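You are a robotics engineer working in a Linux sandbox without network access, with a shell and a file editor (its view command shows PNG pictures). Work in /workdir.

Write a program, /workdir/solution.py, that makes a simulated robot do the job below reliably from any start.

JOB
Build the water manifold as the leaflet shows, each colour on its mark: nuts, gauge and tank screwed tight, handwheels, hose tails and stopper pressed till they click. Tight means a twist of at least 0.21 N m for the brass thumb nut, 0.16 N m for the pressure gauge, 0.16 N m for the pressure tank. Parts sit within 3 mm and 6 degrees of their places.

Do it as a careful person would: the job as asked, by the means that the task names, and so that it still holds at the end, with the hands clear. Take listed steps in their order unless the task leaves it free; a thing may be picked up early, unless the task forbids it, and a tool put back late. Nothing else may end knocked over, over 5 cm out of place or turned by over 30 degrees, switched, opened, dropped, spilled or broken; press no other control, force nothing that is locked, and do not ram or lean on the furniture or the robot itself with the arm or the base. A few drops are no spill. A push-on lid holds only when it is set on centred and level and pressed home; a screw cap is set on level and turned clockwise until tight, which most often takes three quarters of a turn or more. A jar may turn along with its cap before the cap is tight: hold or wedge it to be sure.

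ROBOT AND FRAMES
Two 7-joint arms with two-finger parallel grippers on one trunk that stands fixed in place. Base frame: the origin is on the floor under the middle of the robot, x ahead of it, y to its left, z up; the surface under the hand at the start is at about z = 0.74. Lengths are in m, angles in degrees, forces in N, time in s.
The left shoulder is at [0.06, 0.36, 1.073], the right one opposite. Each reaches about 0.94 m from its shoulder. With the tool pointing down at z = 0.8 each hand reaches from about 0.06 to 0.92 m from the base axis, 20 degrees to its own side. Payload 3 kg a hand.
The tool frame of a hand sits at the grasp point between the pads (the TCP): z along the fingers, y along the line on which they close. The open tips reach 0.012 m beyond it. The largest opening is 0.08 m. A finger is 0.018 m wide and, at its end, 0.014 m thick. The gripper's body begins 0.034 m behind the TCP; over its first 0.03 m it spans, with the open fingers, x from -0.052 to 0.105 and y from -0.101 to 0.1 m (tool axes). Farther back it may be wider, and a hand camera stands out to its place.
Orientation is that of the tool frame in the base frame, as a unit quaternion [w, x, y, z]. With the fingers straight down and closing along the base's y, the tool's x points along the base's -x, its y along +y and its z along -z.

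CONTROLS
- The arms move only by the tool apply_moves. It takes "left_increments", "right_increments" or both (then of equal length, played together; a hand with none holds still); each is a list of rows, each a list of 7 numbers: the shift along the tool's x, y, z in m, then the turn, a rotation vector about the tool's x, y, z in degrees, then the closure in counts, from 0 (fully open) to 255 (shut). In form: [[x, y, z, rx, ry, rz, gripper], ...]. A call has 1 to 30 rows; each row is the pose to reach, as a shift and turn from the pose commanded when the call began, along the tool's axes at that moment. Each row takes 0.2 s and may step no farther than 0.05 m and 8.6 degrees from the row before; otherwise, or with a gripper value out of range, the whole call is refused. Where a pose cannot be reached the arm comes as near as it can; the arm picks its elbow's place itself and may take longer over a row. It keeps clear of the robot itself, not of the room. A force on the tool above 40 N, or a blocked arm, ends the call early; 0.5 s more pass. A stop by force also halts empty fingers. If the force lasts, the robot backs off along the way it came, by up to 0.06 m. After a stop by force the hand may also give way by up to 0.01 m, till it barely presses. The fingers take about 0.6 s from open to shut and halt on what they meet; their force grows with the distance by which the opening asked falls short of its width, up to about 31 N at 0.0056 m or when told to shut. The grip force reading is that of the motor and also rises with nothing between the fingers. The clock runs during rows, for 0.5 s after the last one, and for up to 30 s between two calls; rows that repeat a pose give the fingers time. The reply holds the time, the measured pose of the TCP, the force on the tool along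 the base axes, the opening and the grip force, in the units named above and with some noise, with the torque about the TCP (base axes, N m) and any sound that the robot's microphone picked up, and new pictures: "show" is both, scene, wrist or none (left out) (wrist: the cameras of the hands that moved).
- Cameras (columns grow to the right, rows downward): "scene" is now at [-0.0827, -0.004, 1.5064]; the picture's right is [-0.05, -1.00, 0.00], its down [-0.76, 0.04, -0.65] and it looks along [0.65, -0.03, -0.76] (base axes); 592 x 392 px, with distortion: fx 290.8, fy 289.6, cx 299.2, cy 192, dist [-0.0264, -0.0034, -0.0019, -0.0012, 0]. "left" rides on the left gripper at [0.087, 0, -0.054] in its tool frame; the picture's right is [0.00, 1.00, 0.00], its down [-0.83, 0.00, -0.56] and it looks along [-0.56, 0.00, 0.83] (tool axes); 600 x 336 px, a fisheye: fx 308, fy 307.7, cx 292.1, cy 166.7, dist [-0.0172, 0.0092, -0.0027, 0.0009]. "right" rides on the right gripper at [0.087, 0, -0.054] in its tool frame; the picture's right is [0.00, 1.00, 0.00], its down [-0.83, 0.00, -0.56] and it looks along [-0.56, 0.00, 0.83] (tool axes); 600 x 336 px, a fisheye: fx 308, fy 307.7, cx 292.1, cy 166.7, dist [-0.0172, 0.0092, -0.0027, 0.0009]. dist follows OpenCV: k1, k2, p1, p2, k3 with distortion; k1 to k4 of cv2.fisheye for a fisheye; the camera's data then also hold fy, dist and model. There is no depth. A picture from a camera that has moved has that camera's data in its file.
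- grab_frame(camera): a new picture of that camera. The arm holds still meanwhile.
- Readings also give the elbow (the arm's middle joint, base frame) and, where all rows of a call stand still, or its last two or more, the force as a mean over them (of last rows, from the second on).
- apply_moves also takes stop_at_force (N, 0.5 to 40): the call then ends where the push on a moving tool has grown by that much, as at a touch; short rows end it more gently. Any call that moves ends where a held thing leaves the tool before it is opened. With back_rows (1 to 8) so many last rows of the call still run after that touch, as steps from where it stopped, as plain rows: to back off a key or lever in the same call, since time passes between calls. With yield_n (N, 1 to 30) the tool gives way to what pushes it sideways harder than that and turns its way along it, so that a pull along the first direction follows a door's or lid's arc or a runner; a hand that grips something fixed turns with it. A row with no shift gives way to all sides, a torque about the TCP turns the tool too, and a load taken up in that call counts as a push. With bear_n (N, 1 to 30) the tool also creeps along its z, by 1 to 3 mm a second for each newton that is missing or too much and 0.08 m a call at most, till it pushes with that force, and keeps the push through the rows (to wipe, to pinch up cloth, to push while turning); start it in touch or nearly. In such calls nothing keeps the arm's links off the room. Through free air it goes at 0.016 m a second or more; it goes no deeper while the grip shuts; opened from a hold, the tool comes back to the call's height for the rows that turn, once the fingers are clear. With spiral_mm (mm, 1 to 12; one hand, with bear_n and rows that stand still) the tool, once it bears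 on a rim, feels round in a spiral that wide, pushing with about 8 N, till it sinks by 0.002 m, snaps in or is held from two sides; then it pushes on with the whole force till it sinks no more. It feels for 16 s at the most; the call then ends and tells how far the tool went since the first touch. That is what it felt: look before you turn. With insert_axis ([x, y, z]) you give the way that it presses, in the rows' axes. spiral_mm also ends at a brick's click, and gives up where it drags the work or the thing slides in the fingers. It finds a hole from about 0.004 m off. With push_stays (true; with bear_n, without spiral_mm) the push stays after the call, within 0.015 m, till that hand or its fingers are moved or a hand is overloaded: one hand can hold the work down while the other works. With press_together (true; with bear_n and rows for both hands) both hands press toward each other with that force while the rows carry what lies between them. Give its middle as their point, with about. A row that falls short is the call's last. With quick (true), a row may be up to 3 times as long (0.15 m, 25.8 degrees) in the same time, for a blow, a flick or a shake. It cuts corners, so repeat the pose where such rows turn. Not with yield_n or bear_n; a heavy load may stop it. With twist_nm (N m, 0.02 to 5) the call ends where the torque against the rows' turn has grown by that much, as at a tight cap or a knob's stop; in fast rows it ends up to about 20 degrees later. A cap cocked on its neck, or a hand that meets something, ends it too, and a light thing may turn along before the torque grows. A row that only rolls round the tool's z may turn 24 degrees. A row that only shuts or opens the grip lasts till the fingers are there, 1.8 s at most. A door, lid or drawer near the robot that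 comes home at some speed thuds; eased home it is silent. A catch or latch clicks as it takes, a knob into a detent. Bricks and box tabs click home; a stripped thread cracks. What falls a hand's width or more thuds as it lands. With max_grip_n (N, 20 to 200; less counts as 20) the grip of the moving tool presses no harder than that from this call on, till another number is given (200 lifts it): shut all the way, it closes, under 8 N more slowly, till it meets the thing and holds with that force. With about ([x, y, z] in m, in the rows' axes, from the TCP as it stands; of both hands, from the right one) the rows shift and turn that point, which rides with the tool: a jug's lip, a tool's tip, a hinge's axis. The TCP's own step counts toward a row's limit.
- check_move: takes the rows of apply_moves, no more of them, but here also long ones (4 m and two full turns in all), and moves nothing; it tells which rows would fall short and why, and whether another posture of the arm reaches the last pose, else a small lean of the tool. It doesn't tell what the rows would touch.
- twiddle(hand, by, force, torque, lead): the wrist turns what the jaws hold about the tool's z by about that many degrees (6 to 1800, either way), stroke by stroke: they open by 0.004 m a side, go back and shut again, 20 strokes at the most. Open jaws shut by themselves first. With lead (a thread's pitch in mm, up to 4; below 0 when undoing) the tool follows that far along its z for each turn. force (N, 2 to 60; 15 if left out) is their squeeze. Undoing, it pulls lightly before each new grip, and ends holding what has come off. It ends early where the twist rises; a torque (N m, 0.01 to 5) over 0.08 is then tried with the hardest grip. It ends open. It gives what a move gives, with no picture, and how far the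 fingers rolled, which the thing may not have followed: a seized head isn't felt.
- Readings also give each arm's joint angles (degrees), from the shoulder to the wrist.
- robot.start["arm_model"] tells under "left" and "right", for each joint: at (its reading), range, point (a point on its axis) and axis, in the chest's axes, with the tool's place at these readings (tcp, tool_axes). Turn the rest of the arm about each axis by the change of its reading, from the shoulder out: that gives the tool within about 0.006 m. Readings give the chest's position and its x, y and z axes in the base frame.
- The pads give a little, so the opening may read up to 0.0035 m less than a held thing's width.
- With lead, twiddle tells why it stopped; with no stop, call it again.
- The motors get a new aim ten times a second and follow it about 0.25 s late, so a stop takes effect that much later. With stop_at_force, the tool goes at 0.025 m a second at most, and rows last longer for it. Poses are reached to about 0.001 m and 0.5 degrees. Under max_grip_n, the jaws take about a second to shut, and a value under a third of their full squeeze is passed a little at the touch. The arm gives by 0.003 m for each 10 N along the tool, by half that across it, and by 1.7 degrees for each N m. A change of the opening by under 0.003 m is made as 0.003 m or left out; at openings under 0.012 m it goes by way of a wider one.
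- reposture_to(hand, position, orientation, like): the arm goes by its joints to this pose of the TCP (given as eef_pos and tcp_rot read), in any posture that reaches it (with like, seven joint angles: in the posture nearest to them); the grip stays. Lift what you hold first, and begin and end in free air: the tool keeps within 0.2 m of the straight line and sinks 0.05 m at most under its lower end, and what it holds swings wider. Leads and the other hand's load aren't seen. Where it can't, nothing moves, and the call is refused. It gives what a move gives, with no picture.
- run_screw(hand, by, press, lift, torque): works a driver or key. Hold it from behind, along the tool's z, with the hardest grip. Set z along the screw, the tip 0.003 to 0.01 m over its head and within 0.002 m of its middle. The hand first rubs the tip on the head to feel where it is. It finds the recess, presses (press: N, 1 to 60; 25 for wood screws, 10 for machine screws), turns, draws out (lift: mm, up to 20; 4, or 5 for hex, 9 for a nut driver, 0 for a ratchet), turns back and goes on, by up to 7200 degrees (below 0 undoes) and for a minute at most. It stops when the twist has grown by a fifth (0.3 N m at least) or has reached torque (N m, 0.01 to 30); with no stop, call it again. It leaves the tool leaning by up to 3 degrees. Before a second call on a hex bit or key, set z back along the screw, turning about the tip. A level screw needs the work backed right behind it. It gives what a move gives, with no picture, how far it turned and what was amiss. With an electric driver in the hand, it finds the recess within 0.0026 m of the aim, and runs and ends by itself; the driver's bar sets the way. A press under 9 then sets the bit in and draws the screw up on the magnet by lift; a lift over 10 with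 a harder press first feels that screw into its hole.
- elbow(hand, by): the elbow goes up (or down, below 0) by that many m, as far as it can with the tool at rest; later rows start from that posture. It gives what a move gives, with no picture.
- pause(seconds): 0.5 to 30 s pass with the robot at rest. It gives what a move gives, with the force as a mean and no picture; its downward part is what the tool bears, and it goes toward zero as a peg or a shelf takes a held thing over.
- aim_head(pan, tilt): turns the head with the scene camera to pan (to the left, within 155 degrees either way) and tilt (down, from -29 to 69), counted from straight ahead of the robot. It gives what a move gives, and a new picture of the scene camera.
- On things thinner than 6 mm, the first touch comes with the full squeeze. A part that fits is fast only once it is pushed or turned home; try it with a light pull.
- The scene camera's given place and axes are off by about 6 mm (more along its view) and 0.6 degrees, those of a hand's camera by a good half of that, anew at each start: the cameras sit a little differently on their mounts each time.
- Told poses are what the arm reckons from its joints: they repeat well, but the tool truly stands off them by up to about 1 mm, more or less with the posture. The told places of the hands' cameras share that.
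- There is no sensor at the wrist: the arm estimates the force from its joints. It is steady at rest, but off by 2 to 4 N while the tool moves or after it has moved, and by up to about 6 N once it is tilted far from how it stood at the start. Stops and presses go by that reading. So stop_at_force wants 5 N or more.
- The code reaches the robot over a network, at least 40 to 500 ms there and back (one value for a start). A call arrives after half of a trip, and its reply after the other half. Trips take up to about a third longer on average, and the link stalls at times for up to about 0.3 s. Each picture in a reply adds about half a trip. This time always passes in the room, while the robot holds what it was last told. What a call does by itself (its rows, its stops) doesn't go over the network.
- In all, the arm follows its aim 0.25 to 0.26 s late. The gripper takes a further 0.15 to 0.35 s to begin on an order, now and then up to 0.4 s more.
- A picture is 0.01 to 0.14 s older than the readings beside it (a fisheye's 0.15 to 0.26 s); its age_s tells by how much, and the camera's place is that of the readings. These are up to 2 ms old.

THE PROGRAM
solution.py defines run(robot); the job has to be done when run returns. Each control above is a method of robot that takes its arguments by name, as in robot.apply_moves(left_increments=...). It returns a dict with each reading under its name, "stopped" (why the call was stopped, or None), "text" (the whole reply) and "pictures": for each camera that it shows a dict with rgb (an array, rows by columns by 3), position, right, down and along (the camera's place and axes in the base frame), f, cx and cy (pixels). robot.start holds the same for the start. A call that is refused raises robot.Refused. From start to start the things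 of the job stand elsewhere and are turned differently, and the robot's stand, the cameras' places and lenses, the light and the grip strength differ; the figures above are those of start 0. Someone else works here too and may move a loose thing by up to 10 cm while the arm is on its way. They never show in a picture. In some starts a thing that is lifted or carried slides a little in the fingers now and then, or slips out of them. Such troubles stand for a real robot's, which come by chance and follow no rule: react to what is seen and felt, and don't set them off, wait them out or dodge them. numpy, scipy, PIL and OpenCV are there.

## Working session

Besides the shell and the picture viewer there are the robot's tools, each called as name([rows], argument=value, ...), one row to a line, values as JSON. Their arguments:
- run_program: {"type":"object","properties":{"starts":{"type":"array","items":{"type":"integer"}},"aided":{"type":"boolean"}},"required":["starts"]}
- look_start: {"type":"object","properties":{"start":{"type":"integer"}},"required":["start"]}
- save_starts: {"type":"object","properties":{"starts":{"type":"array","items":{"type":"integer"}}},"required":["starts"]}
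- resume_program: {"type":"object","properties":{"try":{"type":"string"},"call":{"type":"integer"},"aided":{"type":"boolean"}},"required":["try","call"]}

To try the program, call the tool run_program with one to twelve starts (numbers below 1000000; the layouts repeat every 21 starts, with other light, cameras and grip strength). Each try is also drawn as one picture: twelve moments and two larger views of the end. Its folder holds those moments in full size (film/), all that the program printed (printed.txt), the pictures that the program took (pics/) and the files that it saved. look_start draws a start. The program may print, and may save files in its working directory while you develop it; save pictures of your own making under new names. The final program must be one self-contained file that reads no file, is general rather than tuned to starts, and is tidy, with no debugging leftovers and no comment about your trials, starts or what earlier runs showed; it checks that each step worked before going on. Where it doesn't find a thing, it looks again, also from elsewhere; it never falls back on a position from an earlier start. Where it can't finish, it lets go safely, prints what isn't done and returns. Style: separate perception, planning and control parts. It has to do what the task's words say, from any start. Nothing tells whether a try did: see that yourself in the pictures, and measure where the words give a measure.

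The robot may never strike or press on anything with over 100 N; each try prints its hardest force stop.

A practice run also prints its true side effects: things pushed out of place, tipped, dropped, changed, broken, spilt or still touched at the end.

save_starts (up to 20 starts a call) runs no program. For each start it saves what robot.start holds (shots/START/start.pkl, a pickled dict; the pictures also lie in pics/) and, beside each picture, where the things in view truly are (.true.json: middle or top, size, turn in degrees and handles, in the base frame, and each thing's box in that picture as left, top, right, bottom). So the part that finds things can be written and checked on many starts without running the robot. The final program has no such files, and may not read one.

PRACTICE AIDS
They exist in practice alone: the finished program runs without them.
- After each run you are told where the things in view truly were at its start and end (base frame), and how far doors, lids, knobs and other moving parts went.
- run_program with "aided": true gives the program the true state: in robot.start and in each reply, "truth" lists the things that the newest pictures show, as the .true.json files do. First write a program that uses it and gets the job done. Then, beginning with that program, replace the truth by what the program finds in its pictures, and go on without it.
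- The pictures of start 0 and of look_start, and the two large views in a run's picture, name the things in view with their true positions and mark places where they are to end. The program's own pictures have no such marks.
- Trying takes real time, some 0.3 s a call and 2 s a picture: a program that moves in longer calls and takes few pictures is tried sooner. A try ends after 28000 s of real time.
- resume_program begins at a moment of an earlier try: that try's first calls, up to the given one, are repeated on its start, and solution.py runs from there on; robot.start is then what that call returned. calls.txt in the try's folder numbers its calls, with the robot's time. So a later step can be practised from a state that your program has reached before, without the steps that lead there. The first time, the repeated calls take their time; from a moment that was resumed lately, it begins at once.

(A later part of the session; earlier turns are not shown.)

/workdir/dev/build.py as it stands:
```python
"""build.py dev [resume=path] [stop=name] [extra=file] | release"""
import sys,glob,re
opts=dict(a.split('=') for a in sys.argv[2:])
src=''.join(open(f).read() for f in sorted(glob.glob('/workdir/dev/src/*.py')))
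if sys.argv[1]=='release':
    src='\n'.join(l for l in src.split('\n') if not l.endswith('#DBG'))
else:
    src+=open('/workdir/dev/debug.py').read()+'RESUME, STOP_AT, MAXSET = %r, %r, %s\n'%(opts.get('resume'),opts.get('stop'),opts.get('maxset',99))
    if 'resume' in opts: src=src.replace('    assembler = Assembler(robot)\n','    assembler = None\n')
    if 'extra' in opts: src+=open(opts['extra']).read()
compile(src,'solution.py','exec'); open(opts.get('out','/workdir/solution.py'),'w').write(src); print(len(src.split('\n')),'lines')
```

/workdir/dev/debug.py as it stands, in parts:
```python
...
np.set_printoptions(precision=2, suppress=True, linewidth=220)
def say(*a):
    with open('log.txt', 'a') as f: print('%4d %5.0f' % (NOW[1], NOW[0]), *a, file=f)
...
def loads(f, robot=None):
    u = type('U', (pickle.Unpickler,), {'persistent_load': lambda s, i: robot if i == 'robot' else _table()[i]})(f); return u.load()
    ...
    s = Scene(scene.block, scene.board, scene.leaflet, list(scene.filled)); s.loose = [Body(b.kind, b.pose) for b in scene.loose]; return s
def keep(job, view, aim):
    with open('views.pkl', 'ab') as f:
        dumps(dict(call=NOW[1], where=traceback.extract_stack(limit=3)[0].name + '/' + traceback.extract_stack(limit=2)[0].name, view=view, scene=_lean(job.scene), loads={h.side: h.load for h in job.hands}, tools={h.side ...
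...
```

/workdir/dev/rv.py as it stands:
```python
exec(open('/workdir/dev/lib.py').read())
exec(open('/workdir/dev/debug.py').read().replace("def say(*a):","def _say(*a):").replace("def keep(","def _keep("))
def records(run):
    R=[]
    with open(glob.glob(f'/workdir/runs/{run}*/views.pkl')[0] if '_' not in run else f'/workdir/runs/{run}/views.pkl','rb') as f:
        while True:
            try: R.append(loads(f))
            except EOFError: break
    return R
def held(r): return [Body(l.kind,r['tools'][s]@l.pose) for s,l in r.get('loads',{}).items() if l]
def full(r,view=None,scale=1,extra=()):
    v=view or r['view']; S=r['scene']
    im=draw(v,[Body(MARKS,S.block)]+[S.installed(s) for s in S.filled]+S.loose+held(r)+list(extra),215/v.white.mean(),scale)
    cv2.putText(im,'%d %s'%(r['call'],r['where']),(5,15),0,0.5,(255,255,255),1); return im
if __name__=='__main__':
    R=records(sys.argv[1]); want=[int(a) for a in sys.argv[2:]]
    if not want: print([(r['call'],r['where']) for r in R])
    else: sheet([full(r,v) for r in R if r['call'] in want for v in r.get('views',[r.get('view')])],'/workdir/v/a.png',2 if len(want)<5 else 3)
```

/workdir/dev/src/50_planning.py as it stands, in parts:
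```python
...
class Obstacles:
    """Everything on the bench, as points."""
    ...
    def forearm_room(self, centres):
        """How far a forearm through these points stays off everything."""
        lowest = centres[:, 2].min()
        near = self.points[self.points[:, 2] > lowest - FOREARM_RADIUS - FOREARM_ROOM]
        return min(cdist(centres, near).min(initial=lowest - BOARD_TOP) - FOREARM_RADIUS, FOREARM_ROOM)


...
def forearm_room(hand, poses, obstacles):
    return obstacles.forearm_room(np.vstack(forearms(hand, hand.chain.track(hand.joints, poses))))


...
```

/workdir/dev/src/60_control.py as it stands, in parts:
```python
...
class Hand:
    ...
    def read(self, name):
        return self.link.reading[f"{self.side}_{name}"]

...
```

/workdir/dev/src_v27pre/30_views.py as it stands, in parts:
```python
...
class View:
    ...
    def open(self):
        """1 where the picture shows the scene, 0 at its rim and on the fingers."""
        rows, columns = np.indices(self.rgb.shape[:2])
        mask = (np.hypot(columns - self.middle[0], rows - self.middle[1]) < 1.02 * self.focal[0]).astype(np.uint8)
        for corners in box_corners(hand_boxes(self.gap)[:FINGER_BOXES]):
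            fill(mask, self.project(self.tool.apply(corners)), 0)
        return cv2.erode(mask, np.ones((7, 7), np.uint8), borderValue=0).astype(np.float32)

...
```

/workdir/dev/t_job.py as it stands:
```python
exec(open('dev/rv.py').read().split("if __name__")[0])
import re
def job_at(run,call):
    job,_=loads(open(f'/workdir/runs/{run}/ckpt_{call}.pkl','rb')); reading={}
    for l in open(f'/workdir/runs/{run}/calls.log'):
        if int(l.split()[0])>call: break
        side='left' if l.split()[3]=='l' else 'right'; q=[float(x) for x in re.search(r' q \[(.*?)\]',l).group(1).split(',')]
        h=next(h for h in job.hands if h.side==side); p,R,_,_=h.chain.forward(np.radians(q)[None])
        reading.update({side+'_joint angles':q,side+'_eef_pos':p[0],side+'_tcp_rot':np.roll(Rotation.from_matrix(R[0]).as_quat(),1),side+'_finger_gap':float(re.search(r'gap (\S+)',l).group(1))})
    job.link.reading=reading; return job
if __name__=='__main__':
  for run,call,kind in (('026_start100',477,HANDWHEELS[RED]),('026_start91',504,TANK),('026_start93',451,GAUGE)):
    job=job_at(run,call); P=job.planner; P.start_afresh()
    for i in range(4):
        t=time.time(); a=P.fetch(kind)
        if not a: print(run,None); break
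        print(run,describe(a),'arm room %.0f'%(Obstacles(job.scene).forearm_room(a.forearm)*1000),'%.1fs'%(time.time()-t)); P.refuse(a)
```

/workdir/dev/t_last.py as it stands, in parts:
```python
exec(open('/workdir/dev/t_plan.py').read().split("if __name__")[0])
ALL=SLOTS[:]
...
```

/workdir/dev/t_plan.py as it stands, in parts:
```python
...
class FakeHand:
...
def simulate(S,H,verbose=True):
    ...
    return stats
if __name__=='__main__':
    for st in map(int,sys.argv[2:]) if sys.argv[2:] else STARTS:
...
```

```bash
cd /workdir; export OMP_NUM_THREADS=1; cat > dev/t_all.py <<'EOF'
"""offline planner sim on the first checkpoint of the newest run of each layout"""
_a=__import__('sys').argv
exec(open('/workdir/dev/t_plan.py').read().split("if __name__")[0])
exec(open('/workdir/dev/debug.py').read().replace("def say(*a):","def _say(*a):").replace("def keep(","def _keep("))
_desc=desc
def desc(a): return _desc(a)+(' SWIVEL' if a.swivel else '')+(' ARM %.0f'%(1000*r) if a.forearm is not None and (r:=Obstacles(CUR[0],a.body).forearm_room(a.forearm))<0.0249 else '')
runs={}
for d in sorted(glob.glob('/workdir/runs/0*_start*')):
    if int(d.split('/')[-1][:3])>=17 and glob.glob(d+'/ckpt_*.pkl'): runs[int(d.split('start')[1])%21]=d
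CUR=[None]
for lay in map(int,_a[2:]):
    if lay not in runs: continue
    d=runs[lay]; f=min(glob.glob(d+'/ckpt_*.pkl'),key=lambda f:int(f.split('_')[-1][:-4])); job,_=loads(open(f,'rb'))
    S=job.scene; S.hands=(); S.filled=[]; CUR[0]=S; H=[FakeHand(h.side,h.chain) for h in job.hands]
    print('==',lay,d,len(S.loose)); t=time.time(); print('  ',simulate(S,H,_a[1]=='v'),'%.0fs'%(time.time()-t),flush=True)
EOF
(python3 dev/t_all.py q 0 1 2 3 4 5 6 7 8 9 > /tmp/a1.txt 2>&1 &  python3 dev/t_all.py q 10 11 12 13 14 15 16 17 18 19 > /tmp/a2.txt 2>&1; wait) & sleep 560; cat /tmp/a1.txt /tmp/a2.txt | grep -E "==|fail|ARM|SWIV|PUSH|NO |Error|path" | cut -c1-260
```

```text
== 0 /workdir/runs/022_start63 17
   {'ho': 5, 'relay': 1, 'fail': [], 'rows': 565} 58s
== 1 /workdir/runs/023_start22 17
      path leaves the reach left [0.4  0.32 0.79] [0.49 0.   0.95] [1 0 0 0 0 1 1 1 1 1 1 1 1 1] [  24.    4.    0.  154.   48.   22. -198.]
   {'ho': 5, 'relay': 0, 'fail': [], 'rows': 536} 82s
== 2 /workdir/runs/025_start44 17
      path leaves the reach left [ 0.52 -0.05  0.88] [0.5  0.28 0.83] [1 1 1 1 1 1 0 0 0 0 0 0 1] [  26.   12.    0.  147.   11.    9. -211.]
      path leaves the reach left [0.51 0.27 0.79] [0.47 0.   0.95] [1 1 1 0 1 1 1 1 1 1 1 1 1 1 1 1 1 1] [ 30.   9.   0. 144.  65.  17. 103.]
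      path leaves the reach right [ 0.58 -0.1   0.89] [ 0.37 -0.38  0.83] [1 1 1 1 0 0 0 1] [  8.  -2.   0. 162.  -0.  19. 104.]
      path leaves the reach right [ 0.37 -0.38  0.79] [ 0.58 -0.05  0.87] [1 1 1 0 0 0 0 0 0 0 0 0 1 1] [ 20.   1.   0. 149.  -0.  30. 108.]
   {'ho': 5, 'relay': 2, 'fail': [], 'rows': 553} 92s
== 3 /workdir/runs/018_start3 17
      path leaves the reach right [ 0.59 -0.09  0.8 ] [0.42 0.   0.95] [1 1 1 0 0 0 1 1 1 1 1 1 1 1 1 1] [  33.   15.    0.  131.   34.   27. -203.]
   {'ho': 6, 'relay': 1, 'fail': [], 'rows': 605} 73s
== 4 /workdir/runs/025_start25 17
   {'ho': 6, 'relay': 1, 'fail': [], 'rows': 587} 68s
== 5 /workdir/runs/026_start89 17
      path leaves the reach left [0.34 0.08 0.79] [0.43 0.   0.95] [1 1 1 1 0 0 1 1 1 1 1 1 1 1 1 1] [  47.    6.    0.  149.   69.   18. -204.]
   {'ho': 5, 'relay': 0, 'fail': [], 'rows': 588} 63s
== 6 /workdir/runs/017_start6 17
  thumb nut        2.9s NO GRIP
  pressure tank    16.7s PUSH 12s R (0.81 -0.12 0.772) spin -2 tilt 15 open 0 cost 7 by [ -2.45 -87.97   0.  ] yaw 88>88 | pick  t90 slant 90 R (0.81 -0.28 0.769) spin 88 tilt 15 open 66 cost 31 | over R (0.50 0.00 0.950) spin 90 tilt 45 open 60 cost 0 > L (0.
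   {'ho': 5, 'relay': 0, 'fail': ['thumb nut'], 'rows': 497} 60s
== 10 /workdir/runs/025_start73 17
      path leaves the reach left [ 0.53 -0.09  0.87] [0.49 0.37 0.83] [1 1 1 1 1 1 1 1 0 0 0 0 0 0 0 0] [  3.   7.   0. 154. -41.   7. 128.]
   {'ho': 7, 'relay': 2, 'fail': [], 'rows': 642} 84s
== 11 /workdir/runs/026_start95 17
      path leaves the reach right [ 0.54 -0.4   1.22] [ 0.53 -0.51  0.83] [1 1 1 1 1 1 1 1 1 1 0 0 0 0 1 1] [-14.  -3.   0. 146.  18.  26. 117.]
      path leaves the reach left [0.42 0.02 0.97] [ 0.54 -0.24  0.9 ] [1 1 1 1 0 1 1 1 1 1 1 1 1 1] [ 47.  16.   0. 120.  31.  31. 103.]
   {'ho': 5, 'relay': 0, 'fail': [], 'rows': 583} 52s
== 12 /workdir/runs/022_start33 17
  pressure tank    4.4s pick  t91 slant 90 R (0.71 -0.18 0.773) spin 108 tilt 30 open 55 cost 54 ARM 24 | over R (0.42 0.00 0.950) spin 90 tilt 45 open 60 cost 0 > L (0.42 0.03 0.965) spin 90 tilt 45 open 64 cost 0 | seat L (0.54 -0.14 0.876) spin 6 tilt 0 ope
   {'ho': 5, 'relay': 0, 'fail': [], 'rows': 553} 64s
== 13 /workdir/runs/024_start55 17
   {'ho': 4, 'relay': 1, 'fail': [], 'rows': 531} 68s
== 14 /workdir/runs/024_start56 17
      path leaves the reach left [0.36 0.39 0.79] [ 0.43 -0.09  0.87] [1 1 1 1 1 1 1 1 1 1 1 1 1 1 1 0 0 0 1 1 1 1 1] [ 36.  -2.   0. 152.  12.  30. 104.]
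   {'ho': 6, 'relay': 1, 'fail': [], 'rows': 631} 92s
== 15 /workdir/runs/026_start99 17
  blue hose tail   8.5s pick  t90 slant 110 R (0.79 -0.52 0.758) spin -85 tilt 20 open 28 cost 46 ARM 16 | over R (0.42 0.00 0.950) spin -90 tilt 55 open 22 cost 0 > L (0.42 0.04 0.968) spin -90 tilt 55 open 26 cost 0 | seat L (0.54 -0.13 0.831) spin -175 tilt
   {'ho': 5, 'relay': 1, 'fail': [], 'rows': 591} 80s
== 16 /workdir/runs/026_start100 17
      path leaves the reach left [0.28 0.15 0.79] [0.42 0.   0.95] [0 0 0 0 0 0 0 1 1 1 1 1 1 1 1 1] [ 49.   0.   0. 160.  56.  14. 130.]
      path leaves the reach right [ 0.42 -0.03  0.96] [ 0.47 -0.1   0.86] [1 1 1 1 1 1 1 1 1 1 0 0 0 1 1 1 1 1] [  35.    3.    0.  145.   46.   26. -203.]
   {'ho': 7, 'relay': 0, 'fail': [], 'rows': 638} 58s
```

```bash
cd /workdir; export OMP_NUM_THREADS=1; grep -A3 "NO GRIP" /tmp/a1.txt | cut -c1-300; grep -A12 "===== thumb nut" runs/017_start6/log.txt | cut -c1-200 | head -40; sleep 200; cat /tmp/a1.txt /tmp/a2.txt | sed -n '/== 7/,/== 10/p;/== 17/,$p' | grep -E "==|fail|ARM|SWIV|PUSH|NO |Error" | cut -c1-260
```

```text
  thumb nut        2.9s NO GRIP
  pressure tank    16.7s PUSH 12s R (0.81 -0.12 0.772) spin -2 tilt 15 open 0 cost 7 by [ -2.45 -87.97   0.  ] yaw 88>88 | pick  t90 slant 90 R (0.81 -0.28 0.769) spin 88 tilt 15 open 66 cost 31 | over R (0.50 0.00 0.950) spin 90 tilt 45 open 60 cost 0 > L (0.50 0.02 0.968) spin 90 tilt 45 open 64 c
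   {'ho': 5, 'relay': 0, 'fail': ['thumb nut'], 'rows': 497} 60s
== 7 /workdir/runs/026_start91 17
--
  red handwheel    0.0s NO GRIP
  pressure tank    18.5s PUSH 8s L (0.64 -0.08 0.772) spin 22 tilt 15 open 0 cost 5 by [-53.67 -21.99   0.  ] yaw -68>-36 | pick  t93 slant 90 R (0.61 -0.14 0.769) spin -36 tilt 3 open 66 cost 26 | over R (0.42 0.00 0.950) spin 90 tilt 45 open 60 cost 0 > L (0.42 0.02 0.969) spin 90 tilt 45 open 64 
   {'ho': 5, 'relay': 2, 'fail': ['red handwheel'], 'rows': 555} 60s
 137   278 ===== thumb nut at -134 mm along the block real 540
 137   278 aim L thumb nut t0 y-19 (0.723 0.213 0.766) spin 30 tilt 25 open 45 cost 20
 141   290 confirm thumb nut ag 0.71 share 0.83 shift [-0.    0.18 -0.01]
 141   290 pick L thumb nut t0 y-136 (0.724 0.213 0.766) spin 30 tilt 25 open 45 cost 19
 147   304 aim L  (0.634 -0.223 0.836) spin 65 tilt 25 open 43 cost 11
 149   308 load thumb nut firm 0.43 slid 0.37 ag 0.75 n 27 was [-6.91  0.   15.88] [ 0.42  0.   -0.91] is [-7.85  1.89 15.05] [ 0.42 -0.   -0.91]
 149   308 block ag 1.00 n 60 [-0.61  0.25 -0.16] -0.0
 150   310 height 34.0 entered 19.3 off [-0.25 -0.17]
 151   313 height 19.3 entered 19.3 off [-0.31  0.37]
 151   313 height 19.3 entered 19.3 off [-0.31  0.37]
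 151   313 height 19.3 entered 19.3 off [-0.31  0.37]
 152   315 aim R  (0.633 -0.223 0.829) spin 80 tilt 0 open 39 cost 13
 156   323 block ag 1.00 n 49 [ 0.78 -0.16  0.22] -0.04
--
 187   433 ===== thumb nut at +134 mm along the block real 932
 191   440 block ag 0.00 n 0 [0.   0.   0.47] 0.0
 191   440 scene: pressure tank [ 813 -199  765] t90 y88 | pressure gauge [763  20 765] t0 y-40 | blue handwheel [ 466 -467  756] t0 y13 | blue hose tail [ 437 -289  760] t90 y125 | blue hose tail [ 5
 191   440 aim R thumb nut t143 y85 (0.731 -0.544 0.762) spin -82 tilt 14 open 45 cost 33
 193   447 confirm thumb nut ag 0.68 share 0.79 shift [-0.57 -0.16 -0.01]
 193   447 pick R thumb nut t37 y-90 (0.730 -0.542 0.762) spin -77 tilt 14 open 45 cost 23
 199   458 aim R  (0.663 0.041 0.837) spin 25 tilt 25 open 43 cost 7
 201   464 load thumb nut firm 0.50 slid 0.48 ag 0.70 n 32 was [ 5.68 -0.   18.92] [-0.42  0.   -0.91] is [ 5.94 -0.53 19.38] [-0.46 -0.   -0.89]
 201   464 block ag 1.00 n 48 [ 0.47 -0.98 -0.84] 0.35
 202   466 load thumb nut firm 0.43 slid 0.41 ag 0.73 n 33 was [ 5.94 -0.53 19.38] [-0.46 -0.   -0.89] is [ 6.01 -0.67 19.44] [-0.48 -0.   -0.88]
 202   466 block ag 0.98 n 47 [-0.79  0.67  0.14] -0.37
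 203   468 height 34.2 entered 19.3 off [ 0.15 -0.18]
 204   469 height 29.7 entered 19.3 off [0.42 0.54]
== 7 /workdir/runs/026_start91 17
  pressure tank    10.6s pick  t90 slant 110 L (0.79 -0.08 0.769) spin -47 tilt 25 open 66 cost 52 ARM 9 | over L (0.50 0.00 0.950) spin -90 tilt 55 open 60 cost 3 > R (0.50 -0.03 0.966) spin -90 tilt 55 open 64 cost 3 | seat R (0.64 -0.19 0.879) spin 120 tilt
   {'ho': 6, 'relay': 0, 'fail': [], 'rows': 610} 64s
== 8 /workdir/runs/017_start8 16
  red handwheel    0.0s NO GRIP
  pressure tank    18.5s PUSH 8s L (0.64 -0.08 0.772) spin 22 tilt 15 open 0 cost 5 by [-53.67 -21.99   0.  ] yaw -68>-36 | pick  t93 slant 90 R (0.61 -0.14 0.769) spin -36 tilt 3 open 66 cost 26 | over R (0.42 0.00 0.950) spin 90 tilt 45 open 60 cost 0 > L (0
   {'ho': 5, 'relay': 2, 'fail': ['red handwheel'], 'rows': 555} 60s
== 9 /workdir/runs/026_start93 17
  pressure gauge   19.7s pick  t66 slant 90 R (0.78 -0.10 0.757) spin -175 tilt 24 open 33 cost 96 SWIVEL ARM 12 | rest t90 R (0.48 0.00 0.773) spin 180 tilt 0 open 27 cost 1 | pick  t90 slant 90 R (0.48 0.00 0.770) spin -0 tilt 0 open 33 cost 24 | over R (0.5
   {'ho': 6, 'relay': 3, 'fail': [], 'rows': 667} 71s
== 10 /workdir/runs/025_start73 17
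== 17 /workdir/runs/022_start59 17
   {'ho': 6, 'relay': 0, 'fail': [], 'rows': 590} 80s
== 18 /workdir/runs/018_start18 17
   {'ho': 5, 'relay': 0, 'fail': [], 'rows': 553} 61s
== 19 /workdir/runs/024_start61 17
   {'ho': 5, 'relay': 2, 'fail': [], 'rows': 588} 71s
```

```bash
cd /workdir; python3 dev/build.py release out=/tmp/rel.py; awk 'length($0)>120 {print NR": "$0}' /tmp/rel.py; python3 dev/build.py dev; cp -r dev/src dev/src_v27
```

```text
2457 lines
2090:         """The rows to a goal from which the hand can go on to its aim; the other hand makes room unless it is needed."""
2558 lines
```

run_program(starts=[114,112,121,111,113,117], aided=true)

```text
start 114: the program ran to its end; ended at 1344 s after 607 calls; force stops 0; side effects: none; picture: runs/027_start114/film.png
truly, at the start (base frame, m): manifold block middle [0.612, -0.176, 0.789], turned -89.0 degrees; valve cartridge middle [0.589, -0.501, 0.779], turned -106.0 degrees; valve cartridge middle [0.502, -0.591, 0.779], turned -138.0 degrees; valve cartridge middle [0.638, 0.098, 0.779], turned 106.0 degrees; valve cartridge middle [0.492, 0.145, 0.779], turned -176.0 degrees; keeper plate middle [0.482, -0.178, 0.759], turned -89.0 degrees; valve handwheel middle [0.446, -0.504, 0.756], turned -122.0 degrees; hose tail middle [0.465, -0.363, 0.759], turned -15.0 degrees; valve handwheel middle [0.755, -0.531, 0.756], turned 110.0 degrees; hose tail middle [0.644, -0.566, 0.759], turned -40.0 degrees; valve handwheel middle [0.74, 0.173, 0.756], turned -107.0 degrees; hose tail middle [0.573, 0.062, 0.759], turned 148.0 degrees; valve handwheel middle [0.764, 0.232, 0.753], turned -156.0 degrees; blanking stopper middle [0.715, 0.288, 0.749], turned -128.0 degrees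; brass thumb nut middle [0.543, 0.274, 0.748], turned -53.0 degrees; brass thumb nut middle [0.572, -0.592, 0.757], turned 168.0 degrees
truly, at the end (base frame, m): manifold block middle [0.612, -0.178, 0.789], turned -89.0 degrees; valve cartridge middle [0.584, -0.101, 0.805], turned -69.0 degrees; valve cartridge middle [0.585, -0.152, 0.805], turned -76.0 degrees; valve cartridge middle [0.585, -0.204, 0.805], turned 97.0 degrees; keeper plate middle [0.585, -0.178, 0.809], turned -89.0 degrees; valve handwheel middle [0.585, -0.152, 0.835], turned -81.0 degrees; hose tail middle [0.644, -0.152, 0.806], turned -159.0 degrees; valve handwheel middle [0.584, -0.101, 0.835], turned -147.0 degrees; hose tail middle [0.643, -0.1, 0.806], turned -146.0 degrees; valve handwheel middle [0.585, -0.204, 0.835], turned -153.0 degrees; hose tail middle [0.645, -0.204, 0.806], turned 172.0 degrees; valve handwheel middle [0.586, -0.257, 0.835], turned 159.0 degrees; blanking stopper middle [0.645, -0.256, 0.794], turned 17.0 degrees; brass thumb nut middle [0.583, -0.044, 0.82], turned -141.0 degrees; brass thumb nut middle [0.586, -0.312, 0.82], turned 132.0 degrees; pressure gauge middle [0.643, -0.044, 0.812], turned -108.0 degrees
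The manifold is built.

start 112: the program ran to its end; ended at 1302 s after 575 calls; force stops 0; side effects: none; picture: runs/027_start112/film.png
truly, at the start (base frame, m): manifold block middle [0.605, -0.06, 0.789], turned -90.0 degrees; valve cartridge middle [0.508, -0.519, 0.756], turned -40.0 degrees; valve cartridge middle [0.769, -0.415, 0.77], turned -76.0 degrees; valve cartridge middle [0.427, 0.35, 0.779], turned -131.0 degrees; valve cartridge middle [0.591, 0.243, 0.779], turned 118.0 degrees; keeper plate middle [0.475, -0.06, 0.759], turned -90.0 degrees; valve handwheel middle [0.658, -0.437, 0.756], turned -74.0 degrees; hose tail middle [0.475, -0.411, 0.759], turned -99.0 degrees; valve handwheel middle [0.419, -0.335, 0.754], turned 172.0 degrees; hose tail middle [0.434, -0.434, 0.759], turned -108.0 degrees; valve handwheel middle [0.418, 0.063, 0.753], turned -50.0 degrees; hose tail middle [0.399, 0.106, 0.75], turned -134.0 degrees; valve handwheel middle [0.511, 0.195, 0.756], turned 14.0 degrees; blanking stopper middle [0.68, 0.344, 0.758], turned 111.0 degrees; brass thumb nut middle [0.581, 0.372, 0.75], turned -149.0 degrees; brass thumb nut middle [0.697, -0.49, 0.75], turned -99.0 degrees
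truly, at the end (base frame, m): manifold block middle [0.606, -0.06, 0.789], turned -90.0 degrees; valve cartridge middle [0.579, -0.034, 0.805], turned 78.0 degrees; valve cartridge middle [0.579, 0.018, 0.805], turned -36.0 degrees; valve cartridge middle [0.578, -0.137, 0.805], turned -171.0 degrees; valve cartridge middle [0.578, -0.085, 0.805], turned 74.0 degrees; keeper plate middle [0.578, -0.06, 0.809], turned -90.0 degrees; valve handwheel middle [0.579, 0.018, 0.835], turned -4.0 degrees; hose tail middle [0.638, 0.018, 0.806], turned -171.0 degrees; valve handwheel middle [0.579, -0.034, 0.835], turned 67.0 degrees; hose tail middle [0.638, -0.034, 0.806], turned -142.0 degrees; valve handwheel middle [0.578, -0.137, 0.835], turned 60.0 degrees; hose tail middle [0.638, -0.086, 0.806], turned 45.0 degrees; valve handwheel middle [0.578, -0.085, 0.835], turned 3.0 degrees; blanking stopper middle [0.638, -0.138, 0.794], turned 137.0 degrees; brass thumb nut middle [0.578, 0.074, 0.82], turned 95.0 degrees; brass thumb nut middle [0.578, -0.194, 0.82], turned -6.0 degrees
The manifold is built.

start 121: the program ran to its end; ended at 1236 s after 595 calls; force stops 0; side effects: none; picture: runs/027_start121/film.png
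truly, at the start (base frame, m): manifold block middle [0.442, -0.024, 0.789], turned -90.0 degrees; valve cartridge middle [0.577, -0.495, 0.756], turned -88.0 degrees; valve cartridge middle [0.29, -0.219, 0.779], turned -32.0 degrees; valve cartridge middle [0.651, 0.316, 0.755], turned 85.0 degrees; valve cartridge middle [0.55, 0.373, 0.779], turned -16.0 degrees; keeper plate middle [0.312, -0.024, 0.759], turned -90.0 degrees; valve handwheel middle [0.502, -0.451, 0.753], turned 141.0 degrees; hose tail middle [0.483, -0.291, 0.759], turned -15.0 degrees; valve handwheel middle [0.461, -0.242, 0.756], turned -21.0 degrees; hose tail middle [0.464, -0.392, 0.759], turned -91.0 degrees; valve handwheel middle [0.328, 0.183, 0.756], turned 167.0 degrees; hose tail middle [0.272, 0.165, 0.76], turned -141.0 degrees; valve handwheel middle [0.336, 0.278, 0.756], turned -164.0 degrees; blanking stopper middle [0.277, 0.362, 0.758], turned -90.0 degrees; brass thumb nut middle [0.478, 0.352, 0.757], turned 100.0 degrees; pressure gauge middle [0.553, 0.184, 0.774], turned -62.0 degrees
truly, at the end (base frame, m): manifold block middle [0.438, -0.021, 0.789], turned -90.0 degrees; valve cartridge middle [0.41, 0.005, 0.805], turned 24.0 degrees; valve cartridge middle [0.411, 0.058, 0.805], turned 27.0 degrees; valve cartridge middle [0.41, -0.047, 0.805], turned -84.0 degrees; keeper plate middle [0.411, -0.02, 0.809], turned -90.0 degrees; valve handwheel middle [0.41, 0.005, 0.835], turned -87.0 degrees; hose tail middle [0.47, 0.057, 0.806], turned -155.0 degrees; valve handwheel middle [0.411, 0.058, 0.835], turned 70.0 degrees; hose tail middle [0.47, 0.005, 0.806], turned -148.0 degrees; valve handwheel middle [0.41, -0.047, 0.835], turned 165.0 degrees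; hose tail middle [0.471, -0.047, 0.806], turned 168.0 degrees; valve handwheel middle [0.411, -0.098, 0.835], turned -12.0 degrees; blanking stopper middle [0.471, -0.099, 0.794], turned 142.0 degrees; brass thumb nut middle [0.41, 0.113, 0.82], turned 94.0 degrees; brass thumb nut middle [0.411, -0.155, 0.82], turned 178.0 degrees; pressure gauge middle [0.47, 0.113, 0.812], turned -93.0 degrees
The manifold is built.

start 111: the program ran to its end; ended at 1335 s after 567 calls; force stops 0; side effects: none; picture: runs/027_start111/film.png
truly, at the start (base frame, m): manifold block middle [0.624, -0.086, 0.789], turned 83.0 degrees; valve cartridge middle [0.733, -0.466, 0.779], turned -117.0 degrees; valve cartridge middle [0.412, -0.513, 0.77], turned -180.0 degrees; valve cartridge middle [0.613, 0.36, 0.756], turned -121.0 degrees; valve cartridge middle [0.442, 0.251, 0.779], turned -164.0 degrees; keeper plate middle [0.475, -0.11, 0.759], turned -90.0 degrees; valve handwheel middle [0.467, -0.467, 0.756], turned -26.0 degrees; hose tail middle [0.584, -0.504, 0.759], turned 89.0 degrees; valve handwheel middle [0.514, -0.323, 0.756], turned -112.0 degrees; hose tail middle [0.439, -0.289, 0.76], turned 35.0 degrees; valve handwheel middle [0.522, 0.187, 0.756], turned -113.0 degrees; hose tail middle [0.612, 0.142, 0.78], turned 16.0 degrees; valve handwheel middle [0.529, 0.27, 0.756], turned 132.0 degrees; blanking stopper middle [0.648, 0.233, 0.758], turned 146.0 degrees; brass thumb nut middle [0.726, 0.213, 0.757], turned 26.0 degrees; brass thumb nut middle [0.732, -0.538, 0.752], turned 69.0 degrees
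truly, at the end (base frame, m): manifold block middle [0.619, -0.087, 0.789], turned 83.0 degrees; valve cartridge middle [0.636, -0.167, 0.805], turned -87.0 degrees; valve cartridge middle [0.643, -0.116, 0.805], turned -152.0 degrees; valve cartridge middle [0.65, -0.064, 0.805], turned -169.0 degrees; keeper plate middle [0.645, -0.09, 0.809], turned -97.0 degrees; valve handwheel middle [0.643, -0.116, 0.835], turned 64.0 degrees; hose tail middle [0.583, -0.109, 0.806], turned -174.0 degrees; valve handwheel middle [0.636, -0.167, 0.835], turned -41.0 degrees; hose tail middle [0.577, -0.16, 0.806], turned -145.0 degrees; valve handwheel middle [0.65, -0.064, 0.835], turned -124.0 degrees; hose tail middle [0.59, -0.057, 0.806], turned -13.0 degrees; valve handwheel middle [0.657, -0.013, 0.835], turned 129.0 degrees; blanking stopper middle [0.597, -0.006, 0.794], turned 129.0 degrees; brass thumb nut middle [0.629, -0.223, 0.82], turned 42.0 degrees; brass thumb nut middle [0.663, 0.042, 0.82], turned -100.0 degrees; pressure gauge middle [0.57, -0.216, 0.812], turned -66.0 degrees
The manifold is built.

start 113: the program ran to its end; ended at 1307 s after 592 calls; force stops 0; side effects: none; picture: runs/027_start113/film.png
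truly, at the start (base frame, m): manifold block middle [0.455, -0.01, 0.789], turned -90.0 degrees; valve cartridge middle [0.357, -0.372, 0.779], turned -179.0 degrees; valve cartridge middle [0.296, -0.319, 0.779], turned -128.0 degrees; valve cartridge middle [0.564, 0.369, 0.779], turned -73.0 degrees; valve cartridge middle [0.603, 0.316, 0.779], turned -46.0 degrees; keeper plate middle [0.325, -0.01, 0.759], turned -90.0 degrees; valve handwheel middle [0.395, -0.231, 0.756], turned 5.0 degrees; hose tail middle [0.376, -0.426, 0.759], turned -75.0 degrees; valve handwheel middle [0.609, -0.433, 0.753], turned -5.0 degrees; hose tail middle [0.458, -0.45, 0.75], turned -91.0 degrees; valve handwheel middle [0.419, 0.298, 0.756], turned 133.0 degrees; hose tail middle [0.337, 0.254, 0.759], turned 176.0 degrees; valve handwheel middle [0.351, 0.418, 0.753], turned 23.0 degrees; blanking stopper middle [0.305, 0.352, 0.758], turned 179.0 degrees; brass thumb nut middle [0.432, 0.376, 0.757], turned -1.0 degrees; brass thumb nut middle [0.533, -0.398, 0.757], turned 42.0 degrees
truly, at the end (base frame, m): manifold block middle [0.449, -0.007, 0.789], turned -91.0 degrees; valve cartridge middle [0.421, 0.019, 0.805], turned 170.0 degrees; valve cartridge middle [0.421, 0.072, 0.805], turned 109.0 degrees; valve cartridge middle [0.421, -0.032, 0.805], turned -78.0 degrees; keeper plate middle [0.422, -0.007, 0.809], turned -91.0 degrees; valve handwheel middle [0.421, 0.072, 0.835], turned 12.0 degrees; hose tail middle [0.481, 0.071, 0.806], turned -177.0 degrees; valve handwheel middle [0.421, 0.019, 0.835], turned 77.0 degrees; hose tail middle [0.481, 0.019, 0.806], turned -43.0 degrees; valve handwheel middle [0.421, -0.032, 0.835], turned 102.0 degrees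; hose tail middle [0.481, -0.033, 0.806], turned 159.0 degrees; valve handwheel middle [0.42, -0.084, 0.835], turned -116.0 degrees; blanking stopper middle [0.48, -0.085, 0.794], turned 136.0 degrees; brass thumb nut middle [0.422, 0.127, 0.82], turned -118.0 degrees; brass thumb nut middle [0.42, -0.141, 0.82], turned 70.0 degrees; pressure gauge middle [0.482, 0.127, 0.812], turned -17.0 degrees
The manifold is built.

start 117: the program ran to its end; ended at 1302 s after 586 calls; force stops 0; side effects: none; picture: runs/027_start117/film.png
truly, at the start (base frame, m): manifold block middle [0.505, -0.01, 0.789], turned -90.0 degrees; valve cartridge middle [0.522, -0.407, 0.779], turned 25.0 degrees; valve cartridge middle [0.545, -0.309, 0.779], turned 148.0 degrees; valve cartridge middle [0.47, 0.366, 0.779], turned -66.0 degrees; valve cartridge middle [0.594, 0.312, 0.779], turned 98.0 degrees; keeper plate middle [0.375, -0.01, 0.759], turned -90.0 degrees; valve handwheel middle [0.316, -0.287, 0.752], turned -76.0 degrees; hose tail middle [0.36, -0.4, 0.759], turned 51.0 degrees; valve handwheel middle [0.441, -0.315, 0.756], turned 7.0 degrees; hose tail middle [0.422, -0.42, 0.759], turned 28.0 degrees; valve handwheel middle [0.314, 0.086, 0.752], turned -132.0 degrees; hose tail middle [0.407, 0.249, 0.759], turned -48.0 degrees; valve handwheel middle [0.43, 0.421, 0.752], turned 91.0 degrees; blanking stopper middle [0.473, 0.251, 0.758], turned 175.0 degrees; brass thumb nut middle [0.52, 0.365, 0.757], turned -84.0 degrees; brass thumb nut middle [0.459, -0.242, 0.757], turned 92.0 degrees
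truly, at the end (base frame, m): manifold block middle [0.503, -0.009, 0.789], turned -90.0 degrees; valve cartridge middle [0.476, -0.087, 0.805], turned -112.0 degrees; valve cartridge middle [0.476, -0.035, 0.805], turned 73.0 degrees; keeper plate middle [0.475, -0.008, 0.809], turned -90.0 degrees; valve handwheel middle [0.476, 0.017, 0.835], turned 29.0 degrees; hose tail middle [0.535, 0.069, 0.806], turned -145.0 degrees; valve handwheel middle [0.475, 0.069, 0.835], turned 80.0 degrees; hose tail middle [0.535, 0.017, 0.806], turned -171.0 degrees; valve handwheel middle [0.476, -0.035, 0.835], turned -29.0 degrees; hose tail middle [0.535, -0.035, 0.806], turned 166.0 degrees; blanking stopper middle [0.536, -0.087, 0.794], turned 132.0 degrees; brass thumb nut middle [0.474, 0.125, 0.82], turned 159.0 degrees; brass thumb nut middle [0.476, -0.143, 0.82], turned 20.0 degrees; pressure gauge middle [0.666, 0.157, 0.765], turned 146.0 degrees; pressure tank middle [0.718, -0.174, 0.765], turned 16.0 degrees
Stopped: the bench does not show what is needed.
Not done: red handwheel at +78 mm along the block; pressure gauge at -134 mm along the block; pressure tank at +134 mm along the block.
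```

```bash
cd /workdir; for s in 114 112 121 111 113; do echo == $s; grep -E "SETBACK|leant|out of reach" runs/027_start$s/log.txt | cut -c1-160; done; echo; grep -E "SETBACK|=====" runs/027_start117/log.txt | cut -c1-160 | tail -14;  sed -n '/red handwheel at +78/,$p' runs/027_start117/log.txt | cut -c1-230 | head -50
```

```text
== 114
  35    45 SETBACK in looking the arm cannot get there
== 112
== 121
== 111
== 113

  76   159 ===== red cartridge at +26 mm along the block real 295
  92   192 ===== red cartridge at +78 mm along the block real 349
 108   223 ===== keeper plate at +0 mm along the block real 404
 126   254 ===== thumb nut at -134 mm along the block real 456
 169   386 ===== thumb nut at +134 mm along the block real 741
 218   526 ===== blue hose tail at -78 mm along the block real 1083
 248   599 ===== blue hose tail at -26 mm along the block real 1220
 284   678 ===== red hose tail at +26 mm along the block real 1377
 316   753 ===== blanking stopper at +78 mm along the block real 1508
 355   838 ===== blue handwheel at -78 mm along the block real 1658
 374   877 ===== blue handwheel at -26 mm along the block real 1745
 400   934 ===== red handwheel at +26 mm along the block real 1829
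 423   984 ===== red handwheel at +78 mm along the block real 1922
 447  1040 SETBACK the red handwheel does not show in its place
 423   984 ===== red handwheel at +78 mm along the block real 1922
 423   984 aim L red handwheel t29 y90 (0.427 0.425 0.764) spin 63 tilt 14 open 49 cost 21
 425   991 confirm red handwheel ag 0.91 share 0.99 shift [-0.25  0.4  -0.  ]
 425   991 pick L red handwheel t28 y88 (0.428 0.426 0.757) spin 88 tilt 3 open 49 cost 20
 431  1003 aim L  (0.475 -0.086 0.842) spin -44 tilt 25 open 47 cost 8
 433  1009 load red handwheel firm 0.73 slid 0.47 ag 0.69 n 40 was [ 6.31  0.   12.51] [-0.42  0.   -0.91] is [ 2.81 -0.09 15.86] [-0.43 -0.04 -0.9 ]
 433  1009 block ag 0.83 n 67 [ 0.18  1.01 -0.05] -0.09
 434  1011 load red handwheel firm 0.58 slid 0.59 ag 0.56 n 33 was [ 2.81 -0.09 15.86] [-0.43 -0.04 -0.9 ] is [ 3.08  0.28 15.85] [-0.42 -0.04 -0.91]
 434  1011 block ag 0.90 n 71 [-0.38 -0.34 -0.22] 0.31
 435  1012 height 41.1 entered 29.3 off [-0.62  0.03]
 436  1014 height 36.0 entered 29.3 off [-0.12  0.14]
 437  1016 height 36.0 entered 29.3 off [-0.22 -0.06]
 439  1028    > apply_moves {'bear_n': 12, 'spiral_mm': 4} stopped in row 2 (left hand): it sank and bears again, or is held from two sides; the commanded pose is now the measured one ['the left tool went since the first touch: [-
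 440  1029 height 28.1 entered 29.3 off [-3.69  4.15]
 441  1031 aim L  (0.474 -0.085 0.854) spin -60 tilt 0 open 0 cost 4
 443  1034 block ag 0.97 n 159 [ 0.53 -0.56  0.09] -0.14
 443  1034 slot red handwheel at +78 mm along the block ag 0.04 n 4 share -0.82 [ 0.    0.01 -1.93]
 447  1040 block ag 0.85 n 356 [-0.42 -0.01 -0.  ] -0.11
 447  1040 slot red handwheel at +78 mm along the block ag 0.05 n 9 share -0.89 [-0.01 -0.01  1.63]
 447  1040 SETBACK the red handwheel does not show in its place
 452  1047 block ag 0.87 n 409 [-0.18 -0.26  0.25] 0.03
 452  1047 slot red handwheel at +78 mm along the block ag 0.04 n 8 share -0.89 [ 0.    0.   -0.55]
 452  1047 scene: pressure tank [ 717 -172  764] t91 y109 | pressure gauge [664 158 765] t0 y32 MISSING ['red handwheel']
 458  1058 block 0.57
 496  1116 survey agreement 0.68 [ 0.5  -0.01  0.8 ] -89.52996658153742
 496  1116 board 0.63
 496  1116 leaflet 0.71
 496  1116 slot red handwheel at +78 mm along the block ag 0.02 n 3 share -0.94 [ 0.   -0.01  2.96]
 496  1116 scene: pressure tank [ 717 -172  764] t91 y109 | pressure gauge [665 159 765] t0 y-17 MISSING ['red handwheel']
 502  1140 block 0.55
 540  1198 survey agreement 0.71 [ 0.5  -0.01  0.8 ] -89.49459500047668
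 540  1198 board 0.69
 540  1198 leaflet 0.7
 540  1198 slot red handwheel at +78 mm along the block ag 0.04 n 8 share -0.89 [ 0.   -0.01  2.68]
 540  1198 scene: pressure tank [ 717 -172  764] t90 y109 | pressure gauge [665 159 764] t0 y-47 MISSING ['red handwheel']
 546  1224 block 0.54
 584  1282 survey agreement 0.7 [ 0.5  -0.01  0.8 ] -89.49949680992373
 584  1282 board 0.67
 584  1282 leaflet 0.71
 584  1282 slot red handwheel at +78 mm along the block ag 0.04 n 7 share -0.91 [ 0.    0.03 13.27]
 584  1282 scene: pressure tank [ 717 -172  764] t91 y109 | pressure gauge [665 158 765] t0 y14 MISSING ['red handwheel']
 584  1282 Traceback (most recent call last):
  File "solution.py", line 2487, in run
    assembler.build()
    ~~~~~~~~~~~~~~~^^
  File "solution.py", line 2060, in build
    self.install(slot)
    ~~~~~~~~~~~~^^^^^^
  File "solution.py", line 2067, in install
    self.advance(slot)
```

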